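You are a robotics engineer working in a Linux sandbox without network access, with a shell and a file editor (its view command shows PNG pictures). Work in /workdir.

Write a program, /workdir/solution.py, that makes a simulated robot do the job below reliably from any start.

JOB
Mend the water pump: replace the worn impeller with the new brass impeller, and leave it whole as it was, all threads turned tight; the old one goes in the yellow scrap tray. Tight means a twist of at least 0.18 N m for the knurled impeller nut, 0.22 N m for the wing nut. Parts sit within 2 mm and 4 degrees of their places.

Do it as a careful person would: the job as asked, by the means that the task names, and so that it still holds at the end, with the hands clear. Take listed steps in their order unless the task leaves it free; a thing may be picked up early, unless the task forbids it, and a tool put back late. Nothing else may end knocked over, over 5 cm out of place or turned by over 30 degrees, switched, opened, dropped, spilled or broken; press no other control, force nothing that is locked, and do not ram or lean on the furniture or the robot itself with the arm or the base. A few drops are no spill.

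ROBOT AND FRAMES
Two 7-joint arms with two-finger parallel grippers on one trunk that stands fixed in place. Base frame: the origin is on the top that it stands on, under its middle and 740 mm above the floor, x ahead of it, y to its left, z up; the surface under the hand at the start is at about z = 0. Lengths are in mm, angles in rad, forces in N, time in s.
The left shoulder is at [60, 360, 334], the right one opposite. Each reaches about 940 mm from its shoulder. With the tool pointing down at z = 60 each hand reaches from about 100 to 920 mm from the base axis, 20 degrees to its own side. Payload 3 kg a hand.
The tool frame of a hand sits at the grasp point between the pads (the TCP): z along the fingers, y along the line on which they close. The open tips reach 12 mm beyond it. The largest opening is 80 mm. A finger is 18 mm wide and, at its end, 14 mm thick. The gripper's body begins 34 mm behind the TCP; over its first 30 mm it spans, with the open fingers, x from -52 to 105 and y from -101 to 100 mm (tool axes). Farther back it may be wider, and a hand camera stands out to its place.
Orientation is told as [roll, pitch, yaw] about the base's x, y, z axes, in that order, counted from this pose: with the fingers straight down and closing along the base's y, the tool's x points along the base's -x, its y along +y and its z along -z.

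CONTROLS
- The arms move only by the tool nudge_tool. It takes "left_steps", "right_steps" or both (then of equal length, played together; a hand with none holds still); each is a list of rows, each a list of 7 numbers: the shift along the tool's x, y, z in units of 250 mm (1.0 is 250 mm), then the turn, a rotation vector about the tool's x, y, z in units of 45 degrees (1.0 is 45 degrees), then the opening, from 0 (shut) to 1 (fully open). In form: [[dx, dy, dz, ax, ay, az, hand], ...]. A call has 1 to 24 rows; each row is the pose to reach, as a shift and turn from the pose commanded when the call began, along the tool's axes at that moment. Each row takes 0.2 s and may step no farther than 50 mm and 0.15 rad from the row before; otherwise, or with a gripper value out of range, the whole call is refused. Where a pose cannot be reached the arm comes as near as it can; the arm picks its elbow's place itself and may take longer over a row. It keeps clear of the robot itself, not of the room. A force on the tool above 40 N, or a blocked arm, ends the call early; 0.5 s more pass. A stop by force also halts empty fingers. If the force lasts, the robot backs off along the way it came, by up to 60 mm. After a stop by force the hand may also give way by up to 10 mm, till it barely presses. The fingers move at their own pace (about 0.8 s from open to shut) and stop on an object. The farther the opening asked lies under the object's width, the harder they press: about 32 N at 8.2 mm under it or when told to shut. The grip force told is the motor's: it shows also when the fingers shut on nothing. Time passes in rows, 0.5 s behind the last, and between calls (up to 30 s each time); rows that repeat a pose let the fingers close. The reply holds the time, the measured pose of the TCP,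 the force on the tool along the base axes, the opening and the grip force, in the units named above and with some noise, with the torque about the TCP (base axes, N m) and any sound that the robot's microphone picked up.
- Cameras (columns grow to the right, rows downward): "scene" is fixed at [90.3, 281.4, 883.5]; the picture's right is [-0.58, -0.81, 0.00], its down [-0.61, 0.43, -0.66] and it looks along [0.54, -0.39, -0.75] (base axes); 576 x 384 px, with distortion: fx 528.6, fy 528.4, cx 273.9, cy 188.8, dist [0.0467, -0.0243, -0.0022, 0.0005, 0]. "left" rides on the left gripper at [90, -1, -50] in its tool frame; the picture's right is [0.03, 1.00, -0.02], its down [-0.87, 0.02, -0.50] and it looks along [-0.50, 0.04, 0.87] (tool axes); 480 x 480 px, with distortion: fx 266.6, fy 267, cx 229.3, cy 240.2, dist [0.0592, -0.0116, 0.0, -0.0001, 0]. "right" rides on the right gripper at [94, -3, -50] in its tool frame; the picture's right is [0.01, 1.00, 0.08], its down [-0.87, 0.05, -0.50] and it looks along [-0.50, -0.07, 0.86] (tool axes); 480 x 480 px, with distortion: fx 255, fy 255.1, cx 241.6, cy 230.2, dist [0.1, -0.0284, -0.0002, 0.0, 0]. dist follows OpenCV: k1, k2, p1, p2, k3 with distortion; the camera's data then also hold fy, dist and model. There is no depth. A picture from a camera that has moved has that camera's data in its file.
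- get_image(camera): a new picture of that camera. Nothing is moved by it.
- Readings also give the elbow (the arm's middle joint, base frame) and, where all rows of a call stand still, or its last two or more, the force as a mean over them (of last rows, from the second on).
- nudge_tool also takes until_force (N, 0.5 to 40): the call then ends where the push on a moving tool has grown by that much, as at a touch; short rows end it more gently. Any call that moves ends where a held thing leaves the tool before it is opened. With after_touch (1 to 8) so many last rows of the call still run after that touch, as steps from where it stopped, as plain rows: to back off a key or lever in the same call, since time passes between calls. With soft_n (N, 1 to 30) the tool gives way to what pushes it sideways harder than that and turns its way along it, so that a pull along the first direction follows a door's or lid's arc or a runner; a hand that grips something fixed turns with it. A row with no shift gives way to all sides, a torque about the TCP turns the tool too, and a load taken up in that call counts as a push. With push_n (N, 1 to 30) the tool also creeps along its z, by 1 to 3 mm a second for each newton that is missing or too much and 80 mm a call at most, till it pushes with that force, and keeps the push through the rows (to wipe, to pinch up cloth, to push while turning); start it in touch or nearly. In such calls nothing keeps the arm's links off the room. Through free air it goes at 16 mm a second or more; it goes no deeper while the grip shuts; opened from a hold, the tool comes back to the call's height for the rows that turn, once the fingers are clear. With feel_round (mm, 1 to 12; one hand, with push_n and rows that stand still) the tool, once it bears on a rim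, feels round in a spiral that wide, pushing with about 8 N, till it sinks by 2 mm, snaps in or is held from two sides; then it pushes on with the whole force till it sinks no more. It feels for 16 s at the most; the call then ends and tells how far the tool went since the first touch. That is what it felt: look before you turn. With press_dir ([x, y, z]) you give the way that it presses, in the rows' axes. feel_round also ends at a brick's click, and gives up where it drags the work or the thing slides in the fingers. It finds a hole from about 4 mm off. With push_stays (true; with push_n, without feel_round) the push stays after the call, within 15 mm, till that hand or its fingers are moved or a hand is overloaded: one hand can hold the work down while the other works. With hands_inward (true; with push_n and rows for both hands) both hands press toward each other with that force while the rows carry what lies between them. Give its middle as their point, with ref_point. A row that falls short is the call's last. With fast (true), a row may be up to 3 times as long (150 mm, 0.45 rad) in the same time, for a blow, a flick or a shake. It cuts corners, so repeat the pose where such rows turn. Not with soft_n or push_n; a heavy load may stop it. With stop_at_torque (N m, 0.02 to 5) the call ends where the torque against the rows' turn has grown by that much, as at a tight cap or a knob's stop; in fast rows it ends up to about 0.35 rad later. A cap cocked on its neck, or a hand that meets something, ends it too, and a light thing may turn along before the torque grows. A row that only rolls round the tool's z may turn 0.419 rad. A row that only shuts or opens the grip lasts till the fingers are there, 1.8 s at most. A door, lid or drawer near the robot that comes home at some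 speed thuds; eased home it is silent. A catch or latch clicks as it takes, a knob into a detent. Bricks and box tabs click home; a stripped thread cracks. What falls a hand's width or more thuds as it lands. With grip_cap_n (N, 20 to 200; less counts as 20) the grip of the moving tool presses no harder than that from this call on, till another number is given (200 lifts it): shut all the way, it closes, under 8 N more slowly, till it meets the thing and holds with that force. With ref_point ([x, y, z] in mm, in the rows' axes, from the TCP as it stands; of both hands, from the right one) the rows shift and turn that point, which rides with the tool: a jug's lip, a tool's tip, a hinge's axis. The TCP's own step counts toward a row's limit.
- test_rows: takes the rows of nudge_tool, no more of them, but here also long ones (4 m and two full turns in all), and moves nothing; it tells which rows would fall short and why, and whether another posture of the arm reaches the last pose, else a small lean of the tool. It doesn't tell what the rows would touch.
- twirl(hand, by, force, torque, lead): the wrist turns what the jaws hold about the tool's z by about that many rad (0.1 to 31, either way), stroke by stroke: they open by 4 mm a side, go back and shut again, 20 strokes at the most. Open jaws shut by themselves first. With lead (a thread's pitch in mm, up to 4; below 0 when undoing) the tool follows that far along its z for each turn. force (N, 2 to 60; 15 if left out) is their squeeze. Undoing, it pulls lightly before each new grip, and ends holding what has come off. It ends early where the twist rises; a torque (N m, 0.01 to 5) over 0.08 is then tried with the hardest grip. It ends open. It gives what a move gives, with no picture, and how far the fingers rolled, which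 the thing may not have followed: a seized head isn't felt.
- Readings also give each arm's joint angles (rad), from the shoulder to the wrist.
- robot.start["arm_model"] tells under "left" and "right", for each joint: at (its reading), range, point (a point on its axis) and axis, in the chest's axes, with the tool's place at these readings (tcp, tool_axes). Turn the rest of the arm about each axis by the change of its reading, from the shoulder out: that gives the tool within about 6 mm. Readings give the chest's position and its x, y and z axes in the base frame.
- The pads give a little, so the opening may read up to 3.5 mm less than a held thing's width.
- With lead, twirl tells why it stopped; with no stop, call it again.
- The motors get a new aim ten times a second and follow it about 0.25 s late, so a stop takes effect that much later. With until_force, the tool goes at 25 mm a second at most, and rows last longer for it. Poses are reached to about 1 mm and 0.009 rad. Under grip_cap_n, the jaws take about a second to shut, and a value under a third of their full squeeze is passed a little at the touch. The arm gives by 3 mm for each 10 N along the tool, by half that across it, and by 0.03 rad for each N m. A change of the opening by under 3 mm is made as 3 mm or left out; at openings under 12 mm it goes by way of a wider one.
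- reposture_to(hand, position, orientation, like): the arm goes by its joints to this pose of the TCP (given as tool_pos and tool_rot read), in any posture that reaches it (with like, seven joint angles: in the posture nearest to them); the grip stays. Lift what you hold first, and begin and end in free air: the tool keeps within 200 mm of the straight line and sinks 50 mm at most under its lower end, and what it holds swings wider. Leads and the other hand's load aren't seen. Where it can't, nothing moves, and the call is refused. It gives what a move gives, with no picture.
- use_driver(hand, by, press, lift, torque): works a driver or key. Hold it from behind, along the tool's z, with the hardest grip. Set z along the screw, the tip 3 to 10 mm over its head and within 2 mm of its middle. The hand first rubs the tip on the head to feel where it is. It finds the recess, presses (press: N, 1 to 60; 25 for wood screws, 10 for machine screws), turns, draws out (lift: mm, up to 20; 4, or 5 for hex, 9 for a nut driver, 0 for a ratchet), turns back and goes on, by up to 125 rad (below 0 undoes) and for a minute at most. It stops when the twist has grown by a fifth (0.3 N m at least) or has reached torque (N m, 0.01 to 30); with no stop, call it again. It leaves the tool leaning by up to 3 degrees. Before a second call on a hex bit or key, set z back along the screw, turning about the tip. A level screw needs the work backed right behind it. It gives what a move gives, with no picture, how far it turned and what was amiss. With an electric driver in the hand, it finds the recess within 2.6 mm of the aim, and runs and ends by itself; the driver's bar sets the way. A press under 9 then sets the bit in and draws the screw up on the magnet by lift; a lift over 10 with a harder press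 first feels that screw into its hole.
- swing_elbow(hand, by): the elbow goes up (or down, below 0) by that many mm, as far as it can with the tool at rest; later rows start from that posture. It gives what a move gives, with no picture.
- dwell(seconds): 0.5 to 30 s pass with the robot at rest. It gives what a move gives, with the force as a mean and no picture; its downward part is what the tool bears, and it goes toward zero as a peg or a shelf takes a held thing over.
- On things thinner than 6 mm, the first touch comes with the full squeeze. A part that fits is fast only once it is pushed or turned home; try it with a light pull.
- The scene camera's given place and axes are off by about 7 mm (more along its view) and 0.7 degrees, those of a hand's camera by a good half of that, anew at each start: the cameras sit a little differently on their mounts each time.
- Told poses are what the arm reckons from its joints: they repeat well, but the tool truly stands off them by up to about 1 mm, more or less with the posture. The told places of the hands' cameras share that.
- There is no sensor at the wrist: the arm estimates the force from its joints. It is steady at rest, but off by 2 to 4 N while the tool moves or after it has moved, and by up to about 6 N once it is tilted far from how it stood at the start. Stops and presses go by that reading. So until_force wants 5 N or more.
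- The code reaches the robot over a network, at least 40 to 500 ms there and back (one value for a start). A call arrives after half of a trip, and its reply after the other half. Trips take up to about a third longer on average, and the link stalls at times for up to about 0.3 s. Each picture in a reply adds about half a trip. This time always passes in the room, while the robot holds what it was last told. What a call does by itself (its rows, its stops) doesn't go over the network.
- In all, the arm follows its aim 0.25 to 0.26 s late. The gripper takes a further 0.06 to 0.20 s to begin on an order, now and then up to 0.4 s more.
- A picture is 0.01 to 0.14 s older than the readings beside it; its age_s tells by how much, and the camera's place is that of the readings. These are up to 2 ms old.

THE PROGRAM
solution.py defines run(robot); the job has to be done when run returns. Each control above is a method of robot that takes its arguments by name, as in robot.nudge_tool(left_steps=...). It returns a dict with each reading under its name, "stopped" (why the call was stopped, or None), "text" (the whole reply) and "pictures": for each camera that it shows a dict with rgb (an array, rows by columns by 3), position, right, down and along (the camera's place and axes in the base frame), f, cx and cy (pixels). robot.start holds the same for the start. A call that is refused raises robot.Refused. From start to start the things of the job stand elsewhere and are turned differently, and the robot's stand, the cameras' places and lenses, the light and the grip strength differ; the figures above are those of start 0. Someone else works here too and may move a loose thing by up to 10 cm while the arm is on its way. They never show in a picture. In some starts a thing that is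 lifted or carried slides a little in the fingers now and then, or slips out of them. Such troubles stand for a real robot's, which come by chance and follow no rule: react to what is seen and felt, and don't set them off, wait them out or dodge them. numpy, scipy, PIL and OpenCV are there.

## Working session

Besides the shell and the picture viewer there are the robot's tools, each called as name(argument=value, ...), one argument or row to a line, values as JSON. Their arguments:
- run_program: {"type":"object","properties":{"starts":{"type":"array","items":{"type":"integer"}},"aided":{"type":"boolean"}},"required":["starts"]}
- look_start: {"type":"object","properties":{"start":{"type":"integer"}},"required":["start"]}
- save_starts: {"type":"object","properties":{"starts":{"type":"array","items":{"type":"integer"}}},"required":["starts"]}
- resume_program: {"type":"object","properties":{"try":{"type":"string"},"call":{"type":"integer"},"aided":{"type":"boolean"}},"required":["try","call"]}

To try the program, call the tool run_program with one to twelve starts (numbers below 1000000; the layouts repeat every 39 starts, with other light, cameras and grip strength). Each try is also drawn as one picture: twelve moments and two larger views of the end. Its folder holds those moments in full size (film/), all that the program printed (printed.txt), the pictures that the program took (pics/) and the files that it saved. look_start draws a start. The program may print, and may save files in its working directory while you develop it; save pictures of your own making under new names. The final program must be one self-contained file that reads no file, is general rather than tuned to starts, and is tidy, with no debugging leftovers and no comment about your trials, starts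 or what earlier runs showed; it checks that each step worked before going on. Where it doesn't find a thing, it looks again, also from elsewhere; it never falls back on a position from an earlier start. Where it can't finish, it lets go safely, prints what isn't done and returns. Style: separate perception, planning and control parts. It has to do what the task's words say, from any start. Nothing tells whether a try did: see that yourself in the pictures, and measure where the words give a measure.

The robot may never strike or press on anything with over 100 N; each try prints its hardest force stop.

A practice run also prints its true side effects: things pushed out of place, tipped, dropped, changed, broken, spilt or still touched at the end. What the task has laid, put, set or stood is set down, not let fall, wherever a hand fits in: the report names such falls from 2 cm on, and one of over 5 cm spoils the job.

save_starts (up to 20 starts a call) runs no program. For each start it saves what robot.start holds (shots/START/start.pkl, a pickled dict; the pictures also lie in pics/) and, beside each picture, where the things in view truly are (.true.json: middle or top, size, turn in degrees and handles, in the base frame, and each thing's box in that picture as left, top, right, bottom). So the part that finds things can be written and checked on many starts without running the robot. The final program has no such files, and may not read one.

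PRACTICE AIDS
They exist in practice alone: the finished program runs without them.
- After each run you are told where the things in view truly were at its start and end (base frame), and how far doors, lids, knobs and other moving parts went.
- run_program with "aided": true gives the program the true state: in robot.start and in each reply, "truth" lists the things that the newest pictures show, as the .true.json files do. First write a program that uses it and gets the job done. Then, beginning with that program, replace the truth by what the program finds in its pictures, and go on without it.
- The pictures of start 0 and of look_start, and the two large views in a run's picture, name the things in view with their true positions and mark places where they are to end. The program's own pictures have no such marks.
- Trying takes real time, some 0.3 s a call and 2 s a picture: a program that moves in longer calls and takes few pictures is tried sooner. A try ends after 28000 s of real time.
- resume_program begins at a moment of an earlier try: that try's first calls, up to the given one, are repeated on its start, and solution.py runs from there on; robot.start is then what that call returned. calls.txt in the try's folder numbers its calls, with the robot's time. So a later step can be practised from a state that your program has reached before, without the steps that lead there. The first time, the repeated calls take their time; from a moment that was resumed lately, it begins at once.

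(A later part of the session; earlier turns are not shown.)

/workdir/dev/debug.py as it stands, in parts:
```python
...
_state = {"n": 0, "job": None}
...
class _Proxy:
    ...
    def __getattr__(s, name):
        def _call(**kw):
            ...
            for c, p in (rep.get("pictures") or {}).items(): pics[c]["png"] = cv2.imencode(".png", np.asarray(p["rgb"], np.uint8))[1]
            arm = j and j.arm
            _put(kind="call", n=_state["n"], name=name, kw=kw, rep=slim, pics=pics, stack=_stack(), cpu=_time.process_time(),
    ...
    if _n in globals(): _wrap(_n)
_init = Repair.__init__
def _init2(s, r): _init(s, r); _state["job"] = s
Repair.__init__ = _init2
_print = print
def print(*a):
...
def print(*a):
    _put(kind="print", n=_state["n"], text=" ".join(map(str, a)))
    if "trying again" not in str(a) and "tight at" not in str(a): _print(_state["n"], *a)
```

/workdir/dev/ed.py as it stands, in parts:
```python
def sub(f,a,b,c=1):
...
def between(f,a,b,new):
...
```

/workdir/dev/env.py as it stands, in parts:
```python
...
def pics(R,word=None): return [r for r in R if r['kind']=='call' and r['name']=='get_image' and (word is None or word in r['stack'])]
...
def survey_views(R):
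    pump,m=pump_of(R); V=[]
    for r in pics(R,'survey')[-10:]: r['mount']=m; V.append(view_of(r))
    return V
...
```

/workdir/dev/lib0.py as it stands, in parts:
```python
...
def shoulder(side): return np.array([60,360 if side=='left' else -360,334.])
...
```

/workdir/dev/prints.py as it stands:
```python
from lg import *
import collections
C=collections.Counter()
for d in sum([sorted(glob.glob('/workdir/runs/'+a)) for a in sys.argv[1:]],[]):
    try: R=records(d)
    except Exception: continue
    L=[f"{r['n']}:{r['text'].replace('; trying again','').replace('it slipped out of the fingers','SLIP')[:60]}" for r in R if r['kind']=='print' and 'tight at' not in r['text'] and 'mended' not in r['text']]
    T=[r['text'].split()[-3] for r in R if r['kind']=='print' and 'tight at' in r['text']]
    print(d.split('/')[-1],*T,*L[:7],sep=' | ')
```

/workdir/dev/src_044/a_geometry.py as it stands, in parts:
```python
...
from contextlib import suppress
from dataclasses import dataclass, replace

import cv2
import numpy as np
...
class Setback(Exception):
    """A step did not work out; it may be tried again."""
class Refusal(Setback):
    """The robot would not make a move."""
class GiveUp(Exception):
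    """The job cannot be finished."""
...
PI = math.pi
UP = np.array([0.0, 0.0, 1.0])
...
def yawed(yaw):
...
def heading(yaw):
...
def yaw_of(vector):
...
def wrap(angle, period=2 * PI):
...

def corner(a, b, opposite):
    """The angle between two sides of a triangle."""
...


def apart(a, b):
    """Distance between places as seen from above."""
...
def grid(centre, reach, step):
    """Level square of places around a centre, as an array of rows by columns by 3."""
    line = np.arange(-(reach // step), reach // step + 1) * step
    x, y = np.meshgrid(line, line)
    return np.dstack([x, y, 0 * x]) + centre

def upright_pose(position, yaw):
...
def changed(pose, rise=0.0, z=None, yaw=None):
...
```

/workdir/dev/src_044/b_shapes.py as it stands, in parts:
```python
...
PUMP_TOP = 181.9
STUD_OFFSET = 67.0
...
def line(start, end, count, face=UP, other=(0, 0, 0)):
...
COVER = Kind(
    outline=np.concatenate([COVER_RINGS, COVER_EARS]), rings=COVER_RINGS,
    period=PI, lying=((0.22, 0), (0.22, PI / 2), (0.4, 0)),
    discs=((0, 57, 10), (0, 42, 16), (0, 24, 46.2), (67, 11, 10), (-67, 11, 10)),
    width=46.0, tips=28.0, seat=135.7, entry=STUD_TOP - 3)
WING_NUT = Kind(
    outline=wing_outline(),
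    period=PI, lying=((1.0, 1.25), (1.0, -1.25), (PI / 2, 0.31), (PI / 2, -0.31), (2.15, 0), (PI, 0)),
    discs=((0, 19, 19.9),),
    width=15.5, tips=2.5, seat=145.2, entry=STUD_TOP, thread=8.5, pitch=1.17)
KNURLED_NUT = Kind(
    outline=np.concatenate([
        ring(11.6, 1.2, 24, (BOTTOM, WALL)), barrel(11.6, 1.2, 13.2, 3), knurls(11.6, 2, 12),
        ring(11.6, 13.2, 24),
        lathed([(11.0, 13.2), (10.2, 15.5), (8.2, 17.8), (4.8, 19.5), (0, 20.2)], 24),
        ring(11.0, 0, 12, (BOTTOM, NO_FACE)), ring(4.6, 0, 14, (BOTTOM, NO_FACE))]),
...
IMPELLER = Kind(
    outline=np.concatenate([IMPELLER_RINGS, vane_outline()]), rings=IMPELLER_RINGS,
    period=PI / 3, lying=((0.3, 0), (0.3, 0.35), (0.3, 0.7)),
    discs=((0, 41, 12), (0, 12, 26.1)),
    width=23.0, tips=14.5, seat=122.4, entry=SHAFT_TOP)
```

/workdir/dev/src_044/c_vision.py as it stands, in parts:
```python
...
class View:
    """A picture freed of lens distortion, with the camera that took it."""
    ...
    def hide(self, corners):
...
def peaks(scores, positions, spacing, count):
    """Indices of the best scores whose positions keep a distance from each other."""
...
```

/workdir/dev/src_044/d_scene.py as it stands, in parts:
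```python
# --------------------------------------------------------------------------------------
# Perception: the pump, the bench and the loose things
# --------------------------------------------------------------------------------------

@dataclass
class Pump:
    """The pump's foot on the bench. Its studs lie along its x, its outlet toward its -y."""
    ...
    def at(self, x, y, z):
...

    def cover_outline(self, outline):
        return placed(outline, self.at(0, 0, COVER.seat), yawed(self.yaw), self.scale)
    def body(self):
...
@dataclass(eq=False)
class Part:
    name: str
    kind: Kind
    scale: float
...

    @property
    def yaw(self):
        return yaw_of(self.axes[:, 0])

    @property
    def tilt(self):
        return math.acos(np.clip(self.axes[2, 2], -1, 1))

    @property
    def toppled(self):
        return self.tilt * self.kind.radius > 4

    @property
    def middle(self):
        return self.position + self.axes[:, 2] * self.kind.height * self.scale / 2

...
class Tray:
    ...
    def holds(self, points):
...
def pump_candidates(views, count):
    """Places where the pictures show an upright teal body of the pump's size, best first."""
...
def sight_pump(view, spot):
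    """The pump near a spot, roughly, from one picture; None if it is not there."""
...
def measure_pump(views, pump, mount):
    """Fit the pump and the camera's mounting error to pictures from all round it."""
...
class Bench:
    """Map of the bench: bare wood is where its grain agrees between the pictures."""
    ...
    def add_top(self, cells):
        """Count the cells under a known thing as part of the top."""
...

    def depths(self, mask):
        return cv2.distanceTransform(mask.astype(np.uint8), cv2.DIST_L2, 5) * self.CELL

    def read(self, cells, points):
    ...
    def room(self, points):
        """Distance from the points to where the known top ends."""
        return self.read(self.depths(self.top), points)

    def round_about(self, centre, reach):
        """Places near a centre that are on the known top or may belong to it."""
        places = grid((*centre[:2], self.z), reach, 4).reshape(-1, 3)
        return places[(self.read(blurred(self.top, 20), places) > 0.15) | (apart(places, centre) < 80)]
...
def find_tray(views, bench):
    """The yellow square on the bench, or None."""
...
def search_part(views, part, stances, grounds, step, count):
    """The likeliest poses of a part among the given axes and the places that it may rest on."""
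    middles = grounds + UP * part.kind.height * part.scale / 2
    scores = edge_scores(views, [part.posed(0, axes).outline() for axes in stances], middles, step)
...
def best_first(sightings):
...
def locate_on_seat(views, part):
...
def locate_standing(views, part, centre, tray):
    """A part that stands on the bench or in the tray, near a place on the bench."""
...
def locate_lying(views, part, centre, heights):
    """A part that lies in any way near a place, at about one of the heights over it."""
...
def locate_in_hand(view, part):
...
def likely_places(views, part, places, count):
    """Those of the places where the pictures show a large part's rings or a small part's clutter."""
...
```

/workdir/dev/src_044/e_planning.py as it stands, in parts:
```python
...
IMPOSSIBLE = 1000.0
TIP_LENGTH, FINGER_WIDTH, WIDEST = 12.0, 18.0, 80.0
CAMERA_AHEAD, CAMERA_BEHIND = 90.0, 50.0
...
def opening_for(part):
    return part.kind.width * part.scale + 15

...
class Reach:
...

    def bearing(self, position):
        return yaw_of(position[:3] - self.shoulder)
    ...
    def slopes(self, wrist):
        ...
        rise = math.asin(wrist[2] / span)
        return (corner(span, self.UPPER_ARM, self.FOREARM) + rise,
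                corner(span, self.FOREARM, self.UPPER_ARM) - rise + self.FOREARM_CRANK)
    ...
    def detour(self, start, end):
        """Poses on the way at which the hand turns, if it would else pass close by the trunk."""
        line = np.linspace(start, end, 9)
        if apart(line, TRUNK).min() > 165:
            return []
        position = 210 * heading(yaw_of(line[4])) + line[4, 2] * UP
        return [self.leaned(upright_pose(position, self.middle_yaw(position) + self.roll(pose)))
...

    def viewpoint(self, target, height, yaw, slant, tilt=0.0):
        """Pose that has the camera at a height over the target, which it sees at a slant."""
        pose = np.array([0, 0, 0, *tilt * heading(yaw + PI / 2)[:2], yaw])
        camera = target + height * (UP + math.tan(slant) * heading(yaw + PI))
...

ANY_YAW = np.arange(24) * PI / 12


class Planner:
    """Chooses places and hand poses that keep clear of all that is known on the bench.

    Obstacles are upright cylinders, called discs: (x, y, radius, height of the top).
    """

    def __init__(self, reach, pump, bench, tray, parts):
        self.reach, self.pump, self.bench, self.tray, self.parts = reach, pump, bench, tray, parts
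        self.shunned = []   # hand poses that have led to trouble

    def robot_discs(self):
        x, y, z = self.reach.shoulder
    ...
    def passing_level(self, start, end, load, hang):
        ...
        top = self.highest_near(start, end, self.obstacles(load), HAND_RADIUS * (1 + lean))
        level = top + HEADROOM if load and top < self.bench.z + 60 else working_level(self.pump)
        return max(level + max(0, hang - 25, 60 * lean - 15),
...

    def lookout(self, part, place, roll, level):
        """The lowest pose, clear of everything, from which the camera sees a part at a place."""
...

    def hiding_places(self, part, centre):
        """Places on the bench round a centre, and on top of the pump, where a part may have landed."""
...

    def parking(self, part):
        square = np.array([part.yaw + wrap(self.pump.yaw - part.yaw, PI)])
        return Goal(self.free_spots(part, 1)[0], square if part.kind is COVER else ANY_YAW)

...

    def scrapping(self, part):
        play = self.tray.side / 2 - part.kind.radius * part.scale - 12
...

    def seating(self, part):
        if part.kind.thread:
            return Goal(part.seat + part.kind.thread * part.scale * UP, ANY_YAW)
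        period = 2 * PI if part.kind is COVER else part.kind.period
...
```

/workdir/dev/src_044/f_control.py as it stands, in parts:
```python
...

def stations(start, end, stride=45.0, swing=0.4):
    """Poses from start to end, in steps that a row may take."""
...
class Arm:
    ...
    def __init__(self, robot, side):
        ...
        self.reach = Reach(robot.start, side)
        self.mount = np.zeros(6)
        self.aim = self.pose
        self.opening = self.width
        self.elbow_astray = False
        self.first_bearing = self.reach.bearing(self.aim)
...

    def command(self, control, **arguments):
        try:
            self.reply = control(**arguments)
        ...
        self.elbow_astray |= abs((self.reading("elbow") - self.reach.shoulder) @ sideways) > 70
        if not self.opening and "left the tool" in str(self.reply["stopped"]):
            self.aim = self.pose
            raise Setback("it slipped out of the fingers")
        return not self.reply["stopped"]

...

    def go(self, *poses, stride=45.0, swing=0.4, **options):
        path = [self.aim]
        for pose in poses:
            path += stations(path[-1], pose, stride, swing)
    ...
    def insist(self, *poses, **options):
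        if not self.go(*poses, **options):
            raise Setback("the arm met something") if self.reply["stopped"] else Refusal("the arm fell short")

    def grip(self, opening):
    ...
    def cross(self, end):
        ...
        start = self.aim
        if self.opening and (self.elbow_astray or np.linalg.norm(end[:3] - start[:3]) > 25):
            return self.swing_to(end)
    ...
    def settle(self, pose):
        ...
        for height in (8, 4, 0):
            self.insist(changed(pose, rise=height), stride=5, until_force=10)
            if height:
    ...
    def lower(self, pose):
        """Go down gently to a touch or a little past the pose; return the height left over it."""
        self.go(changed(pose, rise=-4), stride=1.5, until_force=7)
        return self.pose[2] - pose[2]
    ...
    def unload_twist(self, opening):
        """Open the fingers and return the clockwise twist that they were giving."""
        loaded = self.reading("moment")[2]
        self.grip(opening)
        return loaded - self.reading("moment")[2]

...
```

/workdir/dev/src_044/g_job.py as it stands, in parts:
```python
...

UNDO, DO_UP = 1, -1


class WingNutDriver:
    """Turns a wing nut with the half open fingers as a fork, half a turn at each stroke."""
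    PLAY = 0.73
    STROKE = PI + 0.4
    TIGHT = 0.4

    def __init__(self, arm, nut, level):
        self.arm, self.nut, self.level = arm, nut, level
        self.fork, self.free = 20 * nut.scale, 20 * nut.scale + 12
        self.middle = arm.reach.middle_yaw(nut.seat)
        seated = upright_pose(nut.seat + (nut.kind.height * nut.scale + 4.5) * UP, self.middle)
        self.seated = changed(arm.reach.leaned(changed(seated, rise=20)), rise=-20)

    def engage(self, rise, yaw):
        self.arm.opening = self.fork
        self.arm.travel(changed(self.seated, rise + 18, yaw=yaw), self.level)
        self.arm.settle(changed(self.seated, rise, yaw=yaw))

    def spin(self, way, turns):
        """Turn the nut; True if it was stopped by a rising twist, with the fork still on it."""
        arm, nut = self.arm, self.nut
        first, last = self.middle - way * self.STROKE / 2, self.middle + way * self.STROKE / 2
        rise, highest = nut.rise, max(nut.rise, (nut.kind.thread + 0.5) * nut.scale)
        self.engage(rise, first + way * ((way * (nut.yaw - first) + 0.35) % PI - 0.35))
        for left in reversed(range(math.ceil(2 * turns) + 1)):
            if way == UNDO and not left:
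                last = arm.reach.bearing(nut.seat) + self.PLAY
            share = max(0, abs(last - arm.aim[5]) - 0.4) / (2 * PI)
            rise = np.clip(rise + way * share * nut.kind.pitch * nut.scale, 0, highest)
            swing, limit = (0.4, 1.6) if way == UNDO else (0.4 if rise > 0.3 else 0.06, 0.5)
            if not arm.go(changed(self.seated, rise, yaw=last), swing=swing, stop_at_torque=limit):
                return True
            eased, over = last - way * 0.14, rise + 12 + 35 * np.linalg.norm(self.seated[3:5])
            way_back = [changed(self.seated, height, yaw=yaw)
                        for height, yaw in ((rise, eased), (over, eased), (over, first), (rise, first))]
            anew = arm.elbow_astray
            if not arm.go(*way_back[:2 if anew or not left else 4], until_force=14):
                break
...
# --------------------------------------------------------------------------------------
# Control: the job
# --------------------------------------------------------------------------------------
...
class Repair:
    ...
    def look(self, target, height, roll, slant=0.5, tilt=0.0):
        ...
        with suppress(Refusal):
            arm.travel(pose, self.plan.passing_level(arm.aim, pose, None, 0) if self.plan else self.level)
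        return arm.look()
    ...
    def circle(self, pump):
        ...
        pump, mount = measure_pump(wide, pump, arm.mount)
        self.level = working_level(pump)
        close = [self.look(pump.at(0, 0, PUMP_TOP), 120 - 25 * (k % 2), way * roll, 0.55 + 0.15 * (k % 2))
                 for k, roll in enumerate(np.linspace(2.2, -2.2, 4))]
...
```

```bash
cd /workdir/dev && python3 - <<'E'
from ed import *
import os
s=open('/workdir/src/g_job.py').read()
i=s.index('# --------------------------------------------------------------------------------------\n# Control: the job')
open('/workdir/src/j_nuts.py','w').write(s[:i])
os.remove('/workdir/src/g_job.py')
bar='# '+'-'*86+'\n'
def head(t): return bar+'# '+t+'\n'+bar+'\n'
open('/workdir/src/g_survey.py','w').write(head('Control: the survey')+'''class Survey:
    """Finds the pump, chooses the arm to work with, and looks over the bench."""
    SHIFTS = np.array([(0, 0, 0), (60, 90, 0), (-70, 50, 0)])   # each round looks from elsewhere

    def __init__(self, robot):
        self.robot = robot
        self.arms = [Arm(robot, side) for side in ("left", "right")]
        self.arm = None
        self.level = 380.0
        self.shifts = iter(self.SHIFTS)

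    def choose_arm(self, *places):
        """Take the arm that reaches the places best, and get the other out of its way."""
        arm, idle = sorted(self.arms, key=lambda arm: arm.reach.effort(places).max())
        if arm is not self.arm:
            idle.fold_away(places[0])
        self.arm = arm
        arm.opening = WIDEST

    def look(self, target, height, roll, slant, tilt=0.0):
        with suppress(Refusal):
            self.arm.travel(self.arm.reach.viewpoint(target, height, roll, slant, tilt), self.level)
        return self.arm.look()

    def find_pump(self):
        """Look closely at the likeliest places, one after the other, till the pump is seen."""
        views = [View(picture) for picture in self.robot.start["pictures"].values()]
        tried = []
        while len(tried) < 8:
            spot = next(spot for spot in pump_candidates(views, 30)
                        if all(apart(spot, other) > 50 for other in tried))
            tried.append(spot)
            self.choose_arm(spot)
            for roll in (-self.arm.reach.roll_middle, self.arm.reach.roll_middle):
                views.append(self.look(spot + PUMP_TOP * UP, 240, roll, 0.35))
                pump = sight_pump(views[-1], spot)
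                if pump:
                    return pump
            views.append(View(self.robot.get_image(camera="scene")["pictures"]["scene"]))
        raise GiveUp("the pump was not found")

    def circle(self, pump):
        """Look at the pump from all round; measure it and the hand's camera."""
        arm = self.arm
        way = np.sign(arm.reach.roll_middle)
        middle = max(np.linalg.norm(pump.position) - 150, 275) * heading(yaw_of(pump.position))
        middle += yawed(pump.yaw) @ next(self.shifts)
        self.level = 330.0
        wide = [self.look(middle, height, way * roll, slant, tilt) for roll, (height, slant, tilt)
                in zip(np.linspace(-2.2, 2.2, 6), 3 * [(380, 0.52, 0), (415, 0.07, 0.45)])]
        pump, mount = measure_pump(wide, pump, arm.mount)
        self.level = working_level(pump)
        close = [self.look(pump.at(0, 0, PUMP_TOP), height, way * roll, slant) for roll, (height, slant)
                 in zip(np.linspace(2.2, -2.2, 4), 2 * [(120, 0.55), (95, 0.7)])]
        pump, arm.mount = measure_pump(wide + close, pump, mount)
        return pump, wide, close

    def map_out(self):
        """Measure the pump, map the bench and find the loose things; return a planner for them."""
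        pump = self.find_pump()
        self.choose_arm(pump.at(-STUD_OFFSET, 0, 0), pump.at(STUD_OFFSET, 0, 0))
        pump, wide, close = self.circle(pump)
        self.arm.reach.wall_side = heading(pump.yaw - PI / 2)
        bench = Bench(wide + close, pump)
        tray = find_tray(wide, bench)
        if not tray:
            raise Setback("the scrap tray is not in sight")
        spare = find_spare(wide, pump, bench, tray)
        if not spare:
            raise Setback("the brass impeller is not in sight")
        bench.add_top(tray.holds(bench.places) | (apart(bench.places, spare.position) < 50))
        return Planner(self.arm.reach, pump, bench, tray, [*pump.parts(), spare])

    def recover(self):
        if self.arm:
            self.arm.go(self.arm.reach.raised(self.arm.aim, self.level), stride=15)


''')
open('/workdir/src/h_hand.py','w').write(head('Control: taking, carrying and putting down')+'''class Hand:
    """Moves among the things on the bench, and knows what it holds and how."""

    def __init__(self, arm, plan):
        self.arm, self.plan = arm, plan
        self.held = self.hold = self.target = None

    def reach_to(self, pose, hang=TIP_LENGTH):
        """Bring the hand to a pose, passing over everything unless it is nearly there."""
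        arm, plan, self.target = self.arm, self.plan, pose
        pose = arm.reach.leaned(pose)
        if apart(arm.aim, pose) < 20 and abs(arm.aim[5] - pose[5]) < 0.15:
            arm.insist(arm.reach.raised(pose, arm.aim[2]), pose, stride=20, until_force=BUMP)
        else:
            free_down_to = plan.bench.z + 75 + hang if apart(pose, plan.pump.position) > 170 else np.inf
            arm.travel(pose, plan.passing_level(arm.aim, pose, self.held, hang), free_down_to)

    def seize(self, part, narrowest, widest):
        """Shut the fingers on a part and lift it a little."""
        arm, grasp = self.arm, self.arm.aim
        arm.grip(SHUT)
        if not narrowest < arm.width < widest:
            part.lost = not part.on_pump
            raise Setback(f"the fingers missed the {part.name}")
        self.held, self.hold = part, Hold.of(part, arm.pose)
        if not arm.go(changed(grasp, rise=8), stride=1.6, until_force=BUMP):
            arm.go(grasp)
            self.held = self.hold = None
            raise Setback(f"the {part.name} does not come away")

    def take(self, part, grasp):
        """Take a standing part, and draw it off its stud or shaft."""
        arm = self.arm
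        arm.opening = opening_for(part)
        self.reach_to(changed(grasp, rise=(part.kind.height - part.kind.tips) * part.scale + 8))
        arm.settle(grasp)
        self.seize(part, 0.8 * part.width, 1.2 * part.width)
        self.hold.position[1] = 0   # the pads have centred it
        if part.on_pump:
            arm.insist(changed(grasp, rise=20 if part.kind.thread else 48), stride=5, until_force=BUMP)

    def bring_out(self, part):
        """Take a part that has toppled or lies awkwardly, and put it down in the open."""
        arm = self.arm
        grasp, arm.opening = self.plan.rough_grasp(part)
        self.reach_to(changed(grasp, rise=30))
        part.lost = True
        arm.lower(grasp)
        self.seize(part, THINNEST, WIDEST)
        self.put_aside()

    def put_aside(self):
        pose = self.plan.righting(self.held, self.hold)
        self.reach_to(changed(pose, rise=15), self.held.kind.height)
        self.arm.lower(pose)
        self.release()

    def check_hold(self):
        """See how the part sits in the fingers now."""
        pose = self.arm.pose
        score, seen = locate_in_hand(self.arm.look(), self.hold.part_at(self.held, pose))
        if score > SEEN:
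            self.hold = Hold.of(seen, pose)

    def height_over(self, goal):
        self.check_hold()
        return self.hold.part_at(self.held, self.arm.pose).position[2] - goal.position[2]

    def carry(self, goal, clear):
        """Bring the held part to a height over its goal; return the hand's pose at the goal."""
        part = self.held
        cost, pose = self.plan.placing(part, self.hold, goal)
        if cost >= IMPOSSIBLE:
            self.put_aside()
            raise Setback(f"the {part.name} needs another grip")
        self.reach_to(changed(pose, rise=clear + 14), self.hold.position[2])
        self.check_hold()
        yaw = goal.nearest_yaw(self.hold.part_at(part, pose).yaw)
        pose = self.hold.hand_for(goal.position, yawed(yaw), pose[5])
        self.arm.settle(changed(pose, rise=clear))
        return pose

    def set_down(self, goal):
        """Stand the held part on the bench or in the tray."""
        pose = self.carry(goal, 5)
        if self.arm.lower(pose) > 4 and self.height_over(goal) > 4:
            raise Setback(f"something lies under the {self.held.name}")
        self.release()

    def put_on(self, goal):
        """Put the held part over its studs or shaft."""
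        arm, part, kind = self.arm, self.held, self.held.kind
        depth = (kind.entry - kind.seat - kind.thread) * part.scale
        slack = min(0.45 * depth, 3.5)
        pose = self.carry(goal, depth + 3)
        if arm.lower(pose) > slack:
            arm.feel_in()
            if self.height_over(goal) > slack:
                raise Setback(f"the {part.name} does not go on")
        self.release()

    def part_with(self, fallen):
        """Note where the held part has left the fingers."""
        part, there = self.held, self.hold.part_at(self.held, self.arm.pose)
        part.position, part.axes, part.fallen = there.position, yawed(there.yaw), fallen
        part.lost |= fallen
        self.held = self.hold = None

    def release(self):
        self.part_with(fallen=False)
        self.arm.grip(self.arm.width + 12)
        self.arm.go(changed(self.arm.aim, rise=25), stride=7)

    def recover(self):
        """Find out whether the hand still holds its part, and get it clear."""
        arm = self.arm
        if self.held:
            arm.grip(SHUT)
        if self.held and arm.width < THINNEST:
            self.part_with(fallen=True)
        elif self.target is not None:
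            self.plan.shunned.append(self.target)
        self.target = None
        if not self.held:
            arm.grip(max(arm.opening, arm.width + 12))
        arm.go(arm.reach.raised(arm.aim, self.plan.level), stride=15)
        if self.held and self.held.lost:
            self.put_aside()

    def withdraw(self):
        """Put down whatever the hand still holds, and lift it clear."""
        if self.held:
            with suppress(Setback, GiveUp):
                self.put_aside()
        if self.held:
            self.arm.lower(changed(self.arm.aim, z=self.plan.bench.z + TIP_LENGTH))
            self.release()
        self.arm.insist(self.arm.reach.raised(self.arm.aim, self.plan.level + 60), stride=15)
        return True


''')
open('/workdir/src/i_seek.py','w').write(head('Control: looking for the parts')+'''class Seeker:
    """Moves the hand's camera about to see where a part is now."""

    def __init__(self, hand):
        self.hand, self.arm, self.plan = hand, hand.arm, hand.plan

    def look(self, target, height, roll, slant):
        arm = self.arm
        pose = arm.reach.viewpoint(target, height, roll, slant)
        with suppress(Refusal):
            arm.travel(pose, self.plan.passing_level(arm.aim, pose, None, 0))
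        return arm.look()

    @staticmethod
    def believe(part, score, seen, enough=SEEN):
        """Take a sighting for the part's pose if its score is good enough."""
        if score > enough:
            part.position, part.axes, part.lost = seen.position, seen.axes, False
        return score > enough

    def see_tray(self):
        plan = self.plan
        views = [self.look(plan.tray.position, plan.level + 110, roll, 0.12) for roll in (-0.9, 0.9)]
        plan.tray = find_tray(views, plan.bench) or plan.tray

    def see_on_pump(self, part):
        """Look at the part's seat from two sides; True if it is there."""
        roll = math.copysign(1.3, self.arm.reach.roll(self.arm.aim))
        height = self.plan.level + CAMERA_BEHIND - part.seat[2]
        slant = math.atan2(CAMERA_AHEAD, height)
        views = [self.look(part.seat, height, roll * side, slant) for side in (1, -1)]
        return self.believe(part, *locate_on_seat(views, part))

    def see_on_bench(self, part, goal):
        """Look closely from where the hand would take the part; True if it stands there."""
        arm, plan = self.arm, self.plan
        beside = np.linalg.norm(arm.aim[:3] - part.position) < 80
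        pose = arm.aim if beside else plan.grasp(part, goal)
        if pose is None:
            return self.believe(part, *self.inspect(part, part.middle), FOUND)
        arm.opening = opening_for(part)
        self.hand.reach_to(changed(pose, z=part.position[2] + part.kind.height + part.kind.radius / 2 + 42))
        arm.grip(WIDEST)
        ground = plan.bench.under(part.position)
        return self.believe(part, *locate_standing([arm.look()], part, ground, plan.tray))

    def inspect(self, part, middle):
        """Look at a place from three sides; return the part's score and pose there."""
        plan, views = self.plan, []
        self.arm.opening = WIDEST
        for roll in (2.1, 0, -2.1):
            with suppress(Refusal):
                self.hand.reach_to(plan.lookout(part, middle, roll))
            views.append(self.arm.look())
        ground = middle - UP * part.height / 2
        if ground[2] > plan.bench.z + 60:
            standing = locate_on_seat(views, part)
        else:
            for view in views:
                view.hide(plan.pump.body())
            standing = locate_standing(views, part, plan.bench.under(ground), plan.tray)
        lying = locate_lying(views, part, ground, (-4, 0, 4))
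        score, seen = standing if standing[0] > lying[0] - 0.06 else lying
        return score * plan.has_room(part, seen), seen

    def scan(self, part, centre):
        """Look round a place from above; return the likeliest poses of the part there."""
        plan, self.arm.opening = self.plan, WIDEST
        height = plan.level + CAMERA_BEHIND + 30 - centre[2]
        views = [self.look(centre, height, roll, 0.35) for roll in np.linspace(-2.2, 2.2, 4)]
        bench, top = plan.hiding_places(part, centre)
        guesses = guess_lying(views, part, top, (-6, 0, 6) if part.kind.thread else range(-18, 19, 6))
        for view in views:
            view.hide(plan.pump.body())
        guesses += guess_lying(views, part, bench, (0,))
        return [guess for score, guess in best_first(guesses)[:5]
                if score > GLIMPSED and plan.has_room(part, guess)]

    def hunt(self, part):
        """Search the bench and the top of the pump, outward from where the part last was."""
        sightings, inspected = [], []
        for centre in self.plan.search_centres(part.position):
            for guess in self.scan(part, centre):
                if all(apart(guess.middle, place) > 15 for place in inspected):
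                    inspected.append(guess.middle)
                    sightings.append(self.inspect(part, guess.middle))
                    if self.believe(part, *sightings[-1], FOUND):
                        return
        for score, seen in best_first(sightings):
            if self.plan.in_the_open(part, seen) and self.believe(part, score, seen):
                return
        raise GiveUp(f"the {part.name} was not found")

    def find(self, part, goal_for):
        """Look where a part should be, and search for it if it is not there."""
        if not part.lost:
            seen = self.see_on_pump(part) if part.on_pump else self.see_on_bench(part, goal_for(part))
            part.lost = not seen
        if part.lost:
            self.hunt(part)


''')
open('/workdir/src/k_job.py','w').write(head('Control: the job')+'''def pursue(step, recover, tries):
    """Repeat a step till it gives a result; after a setback, get clear first."""
    trouble = None
    for _ in range(tries):
        try:
            if trouble:
                recover()
            trouble = None
            result = step()
            if result:
                return result
        except Setback as setback:
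            trouble = setback
            print(f"Trying again, as {setback}.")
    raise GiveUp(trouble or "it did not come right")


class Repair:
    """The steps of the job. Each looks first, and gives True only if it sees nothing left to do."""

    def __init__(self, arm, plan):
        self.arm, self.plan = arm, plan
        self.hand = Hand(arm, plan)
        self.seeker = Seeker(self.hand)

    def driver(self, nut):
        return (WingNutDriver if nut.kind is WING_NUT else KnurledNutDriver)(self.arm, nut, self.plan.level)

    def transfer(self, part, goal_for, put, arrived):
        """True if a part is seen at its goal; else take it and put it there."""
        hand = self.hand
        hand.target = None
        if not hand.held:
            self.seeker.find(part, goal_for)
            if arrived(part) and not part.fallen:
                return True
            if part.on_pump and part.kind.thread:
                self.driver(part).unscrew()
                self.seeker.find(part, goal_for)
            grasp = self.plan.grasp(part, goal_for(part))
            if grasp is None:
                hand.bring_out(part)
                return False
            hand.take(part, grasp)
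        put(goal_for(part))
        return False

    def park(self, part):
        return self.transfer(part, self.plan.parking, self.hand.set_down, self.plan.parked)

    def scrap(self, part):
        def put_in_tray(_):
            self.seeker.see_tray()
            self.hand.set_down(self.plan.scrapping(part))

        return self.transfer(part, self.plan.scrapping, put_in_tray, self.plan.scrapped)

    def fit(self, part):
        return self.transfer(part, self.plan.seating, self.hand.put_on, self.plan.pump.bears)

    def screw_on(self, nut):
        if not self.fit(nut):
            return False
        driver = self.driver(nut)
        if nut.rise < 1.2 and nut.twist >= driver.TIGHT:
            print(f"The {nut.name} is tight at {nut.twist:.2f} N m.")
            return True
        nut.twist = driver.screw_down()
        return False

    def steps(self):
        """The job in its order: what each step is called, its method, and its part."""
        *wing_nuts, cover, nut, worn, spare = self.plan.parts
        return [*[("take off", self.park, part) for part in (*wing_nuts, cover, nut)],
                ("scrap", self.scrap, worn),
                ("fit", self.fit, spare),
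                ("screw on", self.screw_on, nut),
                ("fit", self.fit, cover),
                *[("screw on", self.screw_on, part) for part in wing_nuts],
                ("check on", self.scrap, worn)]

    def run(self):
        steps = self.steps()
        try:
            while steps:
                _, method, part = steps[0]
                pursue(partial(method, part), self.hand.recover, tries=20)
                steps.pop(0)
            print("The pump is mended.")
        except Exception as reason:     # whatever went wrong, the hand must still let go safely
            left = ", ".join(f"{verb} the {part.name}" for verb, _, part in steps)
            print(f"Giving up, as {reason}. Not done: {left}.")
        try:
            pursue(self.hand.withdraw, self.hand.recover, tries=3)
        except GiveUp as reason:
            print(f"The hand may not be clear, as {reason}.")


def run(robot):
    survey = Survey(robot)
    try:
        plan = pursue(survey.map_out, survey.recover, tries=len(Survey.SHIFTS))
    except GiveUp as reason:
        print(f"Giving up, as {reason}. Not done: the whole job.")
    else:
        Repair(survey.arm, plan).run()
''')

# ---- nut drivers
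between('j_nuts','UNDO, DO_UP = 1, -1',None,'''UNDO, DO_UP = 1, -1
TWIST_LIMIT = {UNDO: 1.6, DO_UP: 0.5}


class NutDriver:
    """Turns a nut on the pump with the wrist, stroke by stroke.

    TIGHT is the twist that has to be felt, in N m; it leaves a margin for the readings' noise.
    """
    STROKE = TIGHT = HOVER = None

    def __init__(self, arm, nut, level, height, opening):
        self.arm, self.nut, self.level, self.opening = arm, nut, level, opening
        self.pitch, self.thread = nut.kind.pitch * nut.scale, nut.kind.thread * nut.scale
        self.middle = arm.reach.middle_yaw(nut.seat)
        self.seated = upright_pose(nut.seat + height * UP, self.middle)

    def stroke_ends(self, way):
        return self.middle - way * self.STROKE / 2, self.middle + way * self.STROKE / 2

    def engage(self, rise, yaw):
        """Bring the fingers down round the nut, which stands by rise over its seat."""
        self.arm.opening = self.opening
        self.arm.travel(changed(self.seated, rise + self.HOVER, yaw=yaw), self.level)
        self.arm.settle(changed(self.seated, rise, yaw=yaw))

    def spin(self, way, turns):
        """Turn the nut; True if the fingers are left on it, ready to tighten it."""
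        raise NotImplementedError

    def tighten(self):
        """Wind the nut home and let go of it; return the twist that it took."""
        raise NotImplementedError

    def let_go(self):
        """Open the fingers; return the clockwise twist that they were giving."""
        return self.arm.unload_twist(self.opening)

    def unscrew(self):
        self.spin(UNDO, max(self.thread - self.nut.rise, 0) / self.pitch + 1)
        self.let_go()

    def screw_down(self):
        """Turn the nut down its thread; return the twist that it took at the end."""
        ready = self.spin(DO_UP, max(self.nut.rise, 0) / self.pitch + 0.7)
        return self.tighten() if ready else 0.0


class WingNutDriver(NutDriver):
    """Turns a wing nut with the half open fingers as a fork, half a turn at each stroke."""
    STROKE, TIGHT, HOVER = PI + 0.4, 0.4, 18
    PLAY = 0.73     # of the wings in the fork, to each side

    def __init__(self, arm, nut, level):
        super().__init__(arm, nut, level, nut.height + 4.5, 20 * nut.scale)
        self.seated = changed(arm.reach.leaned(changed(self.seated, rise=20)), rise=-20)

    def spin(self, way, turns):
        arm, nut = self.arm, self.nut
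        first, last = self.stroke_ends(way)
        rise, highest = nut.rise, max(nut.rise, self.thread + 0.5)
        self.engage(rise, first + way * ((way * (nut.yaw - first) + 0.35) % PI - 0.35))
        for left in reversed(range(math.ceil(2 * turns) + 1)):
            if way == UNDO and not left:
                last = arm.reach.bearing(nut.seat) + self.PLAY  # leaves the wings easy to take
            share = max(0, abs(last - arm.aim[5]) - 0.4) / (2 * PI)
            rise = np.clip(rise + way * share * self.pitch, 0, highest)
            swing = 0.06 if way == DO_UP and rise <= 0.3 else 0.4
            if not arm.go(changed(self.seated, rise, yaw=last), swing=swing, stop_at_torque=TWIST_LIMIT[way]):
                return True
            eased, over = last - way * 0.14, rise + 12 + 35 * np.linalg.norm(self.seated[3:5])
            way_back = [changed(self.seated, height, yaw=yaw)
                        for height, yaw in ((rise, eased), (over, eased), (over, first), (rise, first))]
            anew = arm.elbow_astray
            if not arm.go(*way_back[:2 if anew or not left else 4], until_force=BUMP):
                break
            if anew and left:
                self.engage(rise, first)
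        return False

    def tighten(self):
        arm = self.arm
        for _ in range(15):
            height = min(arm.aim[2], self.seated[2] + 1)
            arm.go(changed(self.seated, z=height, yaw=arm.aim[5] - 0.035))
            if arm.twist > self.TIGHT + 0.27:
                return self.let_go()
        self.let_go()
        return 0.0

    def let_go(self):
        return self.arm.unload_twist(self.opening + 12)


class KnurledNutDriver(NutDriver):
    """Turns the knurled nut with a fresh grip at each stroke, till it has twice held firm."""
    STROKE, TIGHT, HOVER = 4.5, 0.24, 22

    def __init__(self, arm, nut, level):
        super().__init__(arm, nut, level, nut.kind.tips * nut.scale + TIP_LENGTH, nut.width + 10)

    def spin(self, way, turns):
        arm, nut = self.arm, self.nut
        first, last = self.stroke_ends(way)
        rise, highest = nut.rise, max(nut.rise, self.thread)
        share = self.STROKE / (2 * PI)
        self.engage(rise, first)
        for left in reversed(range(math.ceil(turns / share))):
            rise = np.clip(rise + way * share * self.pitch, 0, highest)
            arm.grip(SHUT)
            if arm.width < 0.8 * nut.width:
                raise Setback(f"the fingers missed the {nut.name}")
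            if not arm.go(changed(self.seated, rise, yaw=last), stop_at_torque=TWIST_LIMIT[way]):
                break
            self.let_go()
            if left and arm.elbow_astray:
                self.engage(rise, first)
            elif left:
                arm.insist(changed(self.seated, rise, yaw=first))
        return True

    def tighten(self):
        arm, twists = self.arm, [0.0]
        for more in (0.15, 0.2, 0.33, 0.1, 0.2, 0.15, 0.25):
            arm.grip(SHUT)
            arm.go(changed(arm.aim, yaw=arm.aim[5] - more), swing=0.05)
            twist = self.let_go()
            if min(twist, max(twists)) >= self.TIGHT:
                return twist
            twists.append(twist)
            if arm.aim[5] < self.middle - self.STROKE / 2:
                arm.insist(changed(arm.aim, yaw=arm.aim[5] + PI / 2))
        return 0.0


''')

# ---- arm
sub('f_control','def stations(','''BUMP, BRUSH, TOUCH = 14.0, 10.0, 7.0    # forces, in N, at which a move stops
SHUT, THINNEST = 0.0, 3.0               # openings


def stations(''')
sub('f_control','until_force=14','until_force=BUMP')
sub('f_control','until_force=10','until_force=BRUSH')
sub('f_control','until_force=7','until_force=TOUCH')
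sub('f_control','''    def command(self, control, **arguments):
''','''    @property
    def twist(self):
        return self.reading("moment")[2]

    def command(self, control, **arguments):
        """Call one of the robot's controls; False if it was stopped."""
''')
sub('f_control','''        if not self.opening and "left the tool" in str(self.reply["stopped"]):
            self.aim = self.pose
            raise Setback("it slipped out of the fingers")
''','''        emptied = "left the tool" in str(self.reply["stopped"]) or self.reading("finger_force") < 5
        if emptied and self.opening == SHUT:
            self.aim = self.pose
            raise Setback("the part slipped out of the fingers")
''')
sub('f_control','''    def go(self, *poses, stride=45.0, swing=0.4, **options):
''','''    def go(self, *poses, stride=45.0, swing=0.4, **options):
        """Go straight from pose to pose; False if the hand did not get there."""
''')
sub('f_control','''        if not self.go(*poses, **options):
            raise Setback("the arm met something") if self.reply["stopped"] else Refusal("the arm fell short")
''','''        """Like go, but not getting there is a setback."""
        if self.go(*poses, **options):
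            return
        raise Setback("the arm met something") if self.reply["stopped"] else Refusal("the arm fell short")
''')
sub('f_control','if self.opening and (self.elbow_astray','if self.opening != SHUT and (self.elbow_astray')
sub('f_control','''        loaded = self.reading("moment")[2]
        self.grip(opening)
        return loaded - self.reading("moment")[2]''','''        loaded = self.twist
        self.grip(opening)
        return loaded - self.twist''')
sub('f_control','def stations(start, end, stride=45.0, swing=0.4):','def stations(start, end, stride, swing):')
sub('f_control','''        self.mount = np.zeros(6)
        self.aim = self.pose
        self.opening = self.width
''','''        self.mount = np.zeros(6)    # the error of the camera's told place and axes
        self.aim, self.opening = self.pose, self.width  # as last commanded
''')

# ---- planning
sub('e_planning','''    def viewpoint(self, target, height, yaw, slant, tilt=0.0):
        """Pose that has the camera at a height over the target, which it sees at a slant."""
''','''    def viewpoint(self, target, height, roll, slant, tilt=0.0):
        """Pose that has the camera at a height over the target, which it sees at a slant."""
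        yaw = self.middle_yaw(target) + roll
''')
sub('e_planning','''    def bearing(self, position):''','''    def effort(self, places):
        """How far the places lie from the arm's easiest reach."""
        return np.abs(apart(places, self.shoulder) - self.EASIEST)

    def bearing(self, position):''')
between('e_planning','    def lookout(','    def hiding_places','''    def lookout(self, part, place, roll):
        """The lowest pose, clear of everything, from which the camera sees a part at a place."""
        obstacles = self.obstacles(part)
        for height in np.arange(105 + part.kind.radius, 400, 15):
            pose = self.reach.viewpoint(place, height, roll, math.atan2(CAMERA_AHEAD - 15, height))
            if pose[2] > self.level or self.clearance(pose, WIDEST, obstacles) > 20:
                break
        return pose

    def search_centres(self, start):
        """Places on the bench to search from, nearest to the start first, all clear of the walls."""
        spots = grid(self.bench.under(start), 700, 20).reshape(-1, 3)
        tall = self.bench.leaflet[self.bench.leaflet[:, 3] > self.bench.z + 150]
        spots = spots[(self.bench.room(spots) > 30) & (self.reach.effort(spots) < 180)]
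        spots = spots[(apart(spots[:, None], tall).min(1, initial=np.inf) > 170)
                      & ((spots - self.pump.position) @ heading(self.pump.yaw + PI / 2) > -130)]
        return spots[peaks(-apart(spots, start), spots, 170, 7)]

''')
sub('e_planning','''        self.shunned = []''','''        self.level = working_level(pump)
        self.shunned = []''')
sub('e_planning','''else working_level(self.pump)''','else self.level')
sub('e_planning','''    def scrapping(self, part):''','''    def parked(self, part):
        return self.rests(part) and not self.tray.holds(part.position)

    def scrapped(self, part):
        return self.rests(part) and self.tray.holds(part.position)

    def scrapping(self, part):
        """Goal in the tray: its middle, or its far side if the middle is too near the shoulder."""''')
sub('e_planning','''    def parking(self, part):
''','''    def parking(self, part):
        """Goal on the bench for a part that is to go back on later."""
''')
sub('e_planning','''    def seating(self, part):
''','''    def seating(self, part):
        """Goal on the pump: the part's seat, or the top of its thread."""
''')
between('e_planning','@dataclass\nclass Goal','class Planner','''ANY_YAW = np.arange(24) * PI / 12


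@dataclass
class Goal:
    """Where a part's foot is to go, and the yaws that it may have there."""
    position: np.ndarray
    yaws: np.ndarray

    def nearest_yaw(self, yaw):
        return yaw if self.yaws is ANY_YAW else self.yaws[np.abs(wrap(self.yaws - yaw)).argmin()]


''')
sub('e_planning','return part.kind.width * part.scale + 15','return part.width + 15')

# ---- scene
sub('d_scene','''@dataclass
class Pump:''','''# Scores of an outline's fit: worth a closer look, enough where a part is expected, enough anywhere.
GLIMPSED, SEEN, FOUND = 0.25, 0.29, 0.4


@dataclass
class Pump:''')
sub('d_scene','''    def cover_outline(self, outline):''','''    def part(self, name, kind, x=0.0):
        seat = self.at(x, 0, kind.seat)
        return Part(name, kind, self.scale, seat, seat, yawed(self.yaw))

    def parts(self):
        """Its parts on their seats, in the order in which they come off."""
        return [self.part("first wing nut", WING_NUT, -STUD_OFFSET),
                self.part("second wing nut", WING_NUT, STUD_OFFSET),
                self.part("cover", COVER),
                self.part("knurled nut", KNURLED_NUT),
                self.part("worn impeller", IMPELLER)]

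    def cover_outline(self, outline):''')
sub('d_scene','''    @property
    def yaw(self):
        return yaw_of(self.axes[:, 0])
''','''    @property
    def height(self):
        return self.kind.height * self.scale

    @property
    def width(self):
        return self.kind.width * self.scale

    @property
    def yaw(self):
        return yaw_of(self.axes[:, 0])
''')
sub('d_scene','self.axes[:, 2] * self.kind.height * self.scale / 2','self.axes[:, 2] * self.height / 2')
sub('d_scene','axes[:, 2] * self.kind.height * self.scale / 2','axes[:, 2] * self.height / 2')
sub('d_scene','part.kind.height * part.scale / 2','part.height / 2',5)
sub('d_scene','''class Part:
''','''class Part:
    """A part, with the place of its foot in the whole pump and its pose as last known."""
''')
sub('d_scene','''    def depths(self, mask):
        return cv2.distanceTransform(mask.astype(np.uint8), cv2.DIST_L2, 5) * self.CELL
''','''    def under(self, point):
        return np.array([*point[:2], self.z])
''')
sub('d_scene','''        return self.read(self.depths(self.top), points)''','''        depths = cv2.distanceTransform(self.top.astype(np.uint8), cv2.DIST_L2, 5)
        return self.read(depths, points) * self.CELL''')
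sub('d_scene','grid((*centre[:2], self.z), reach, 4)','grid(self.under(centre), reach, 4)')
f='/workdir/src/d_scene.py'; s=open(f).read().rstrip('\n')+'''


def guess_lying(views, part, places, heights):
    """Scores and poses of a part at the likeliest of the places."""
    count = 10 if part.kind.thread else 3
    return [locate_lying(views, part, place, heights) for place in likely_places(views, part, places, count)]


def find_spare(views, pump, bench, tray):
    """The new impeller on the bench, or None."""
    spare = pump.part("brass impeller", IMPELLER)
    places = likely_places(views, spare, bench.round_about(pump.position, 500), 6)
    score, spare = best_first(locate_standing(views, spare, place, tray) for place in places)[0]
    return spare if score >= FOUND else None


'''; open(f,'w').write(s)

# ---- geometry / shapes
sub('a_geometry','from dataclasses import dataclass, replace\n','from dataclasses import dataclass, replace\nfrom functools import partial\n')
sub('a_geometry','def corner(a, b','def angle_between(a, b')
sub('e_planning','corner(span','angle_between(span',2)
sub('a_geometry','''    line = np.arange(-(reach // step), reach // step + 1) * step
    x, y = np.meshgrid(line, line)''','''    offsets = np.arange(-(reach // step), reach // step + 1) * step
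    x, y = np.meshgrid(offsets, offsets)''')
sub('e_planning','''        line = np.linspace(start, end, 9)
        if apart(line, TRUNK).min() > 165:
            return []
        position = 210 * heading(yaw_of(line[4])) + line[4, 2] * UP''','''        way = np.linspace(start, end, 9)
        if apart(way, TRUNK).min() > 165:
            return []
        position = 210 * heading(yaw_of(way[4])) + way[4, 2] * UP''')

# ---- harness
f='/workdir/dev/debug.py'; s=open(f).read()
s=s.replace('arm = j and j.arm','arm = _state["survey"].arm')
s=s.replace('''_init = Repair.__init__
def _init2(s, r): _init(s, r); _state["job"] = s
Repair.__init__ = _init2
''','''def _spy(cls, key):
    init = cls.__init__
    def _init2(s, *a): init(s, *a); _state[key] = s
    cls.__init__ = _init2
_spy(Hand, "job"); _spy(Survey, "survey")
''').replace('"trying again" not in','"Trying again" not in')
open(f,'w').write(s)
f='/workdir/dev/prints.py'; s=open(f).read().replace("'; trying again'","'Trying again, as '").replace("'it slipped out","'the part slipped out"); open(f,'w').write(s)
f='/workdir/dev/env.py'; s=open(f).read().replace("pics(R,'survey')","(pics(R,'survey') or pics(R,'map_out'))"); open(f,'w').write(s)
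E
cd .. && dev/build.sh && cat src/*.py | awk 'length>110 {print FILENAME": "FNR": "$0}'
```

```text
2052 solution.py
-: 320:         crossing = blurred(np.linalg.norm(self.grain, axis=2), 7) - np.linalg.norm(blurred(self.grain, 7), axis=2)
-: 577:         return np.r_[np.ravel([view.project(middle) for view in views]) - sightings, (values - guess) / spread]
-: 777:     score, seen = locate_part(views, part, all_stances(part, step), grounds, step, (3, 3, 3, 0.2), 3 * len(heights))
-: 1029:         discs += [(x, 0, *size) for x in (-STUD_OFFSET, STUD_OFFSET) for size in ((13, COVER.seat), (4, STUD_TOP))]
-: 1046:         return np.concatenate([self.robot_discs() + self.pump_discs() + self.tray_discs() + loose, self.bench.leaflet])
-: 1053:         return not ((apart(obstacles, seen.middle) < obstacles[:, 2] - 5) & (obstacles[:, 3] > seen.middle[2])).any()
-: 1061:         fingers = [(0, side * (opening / 2 + y), z) for side in (-1, 1) for y, z in ((7, 2), (10, -18), (22, -20))]
-: 1129:             ends = np.array([handle[handle @ way > (handle @ way).max() - 1.5].mean(0) for way in (closing, -closing)])
```

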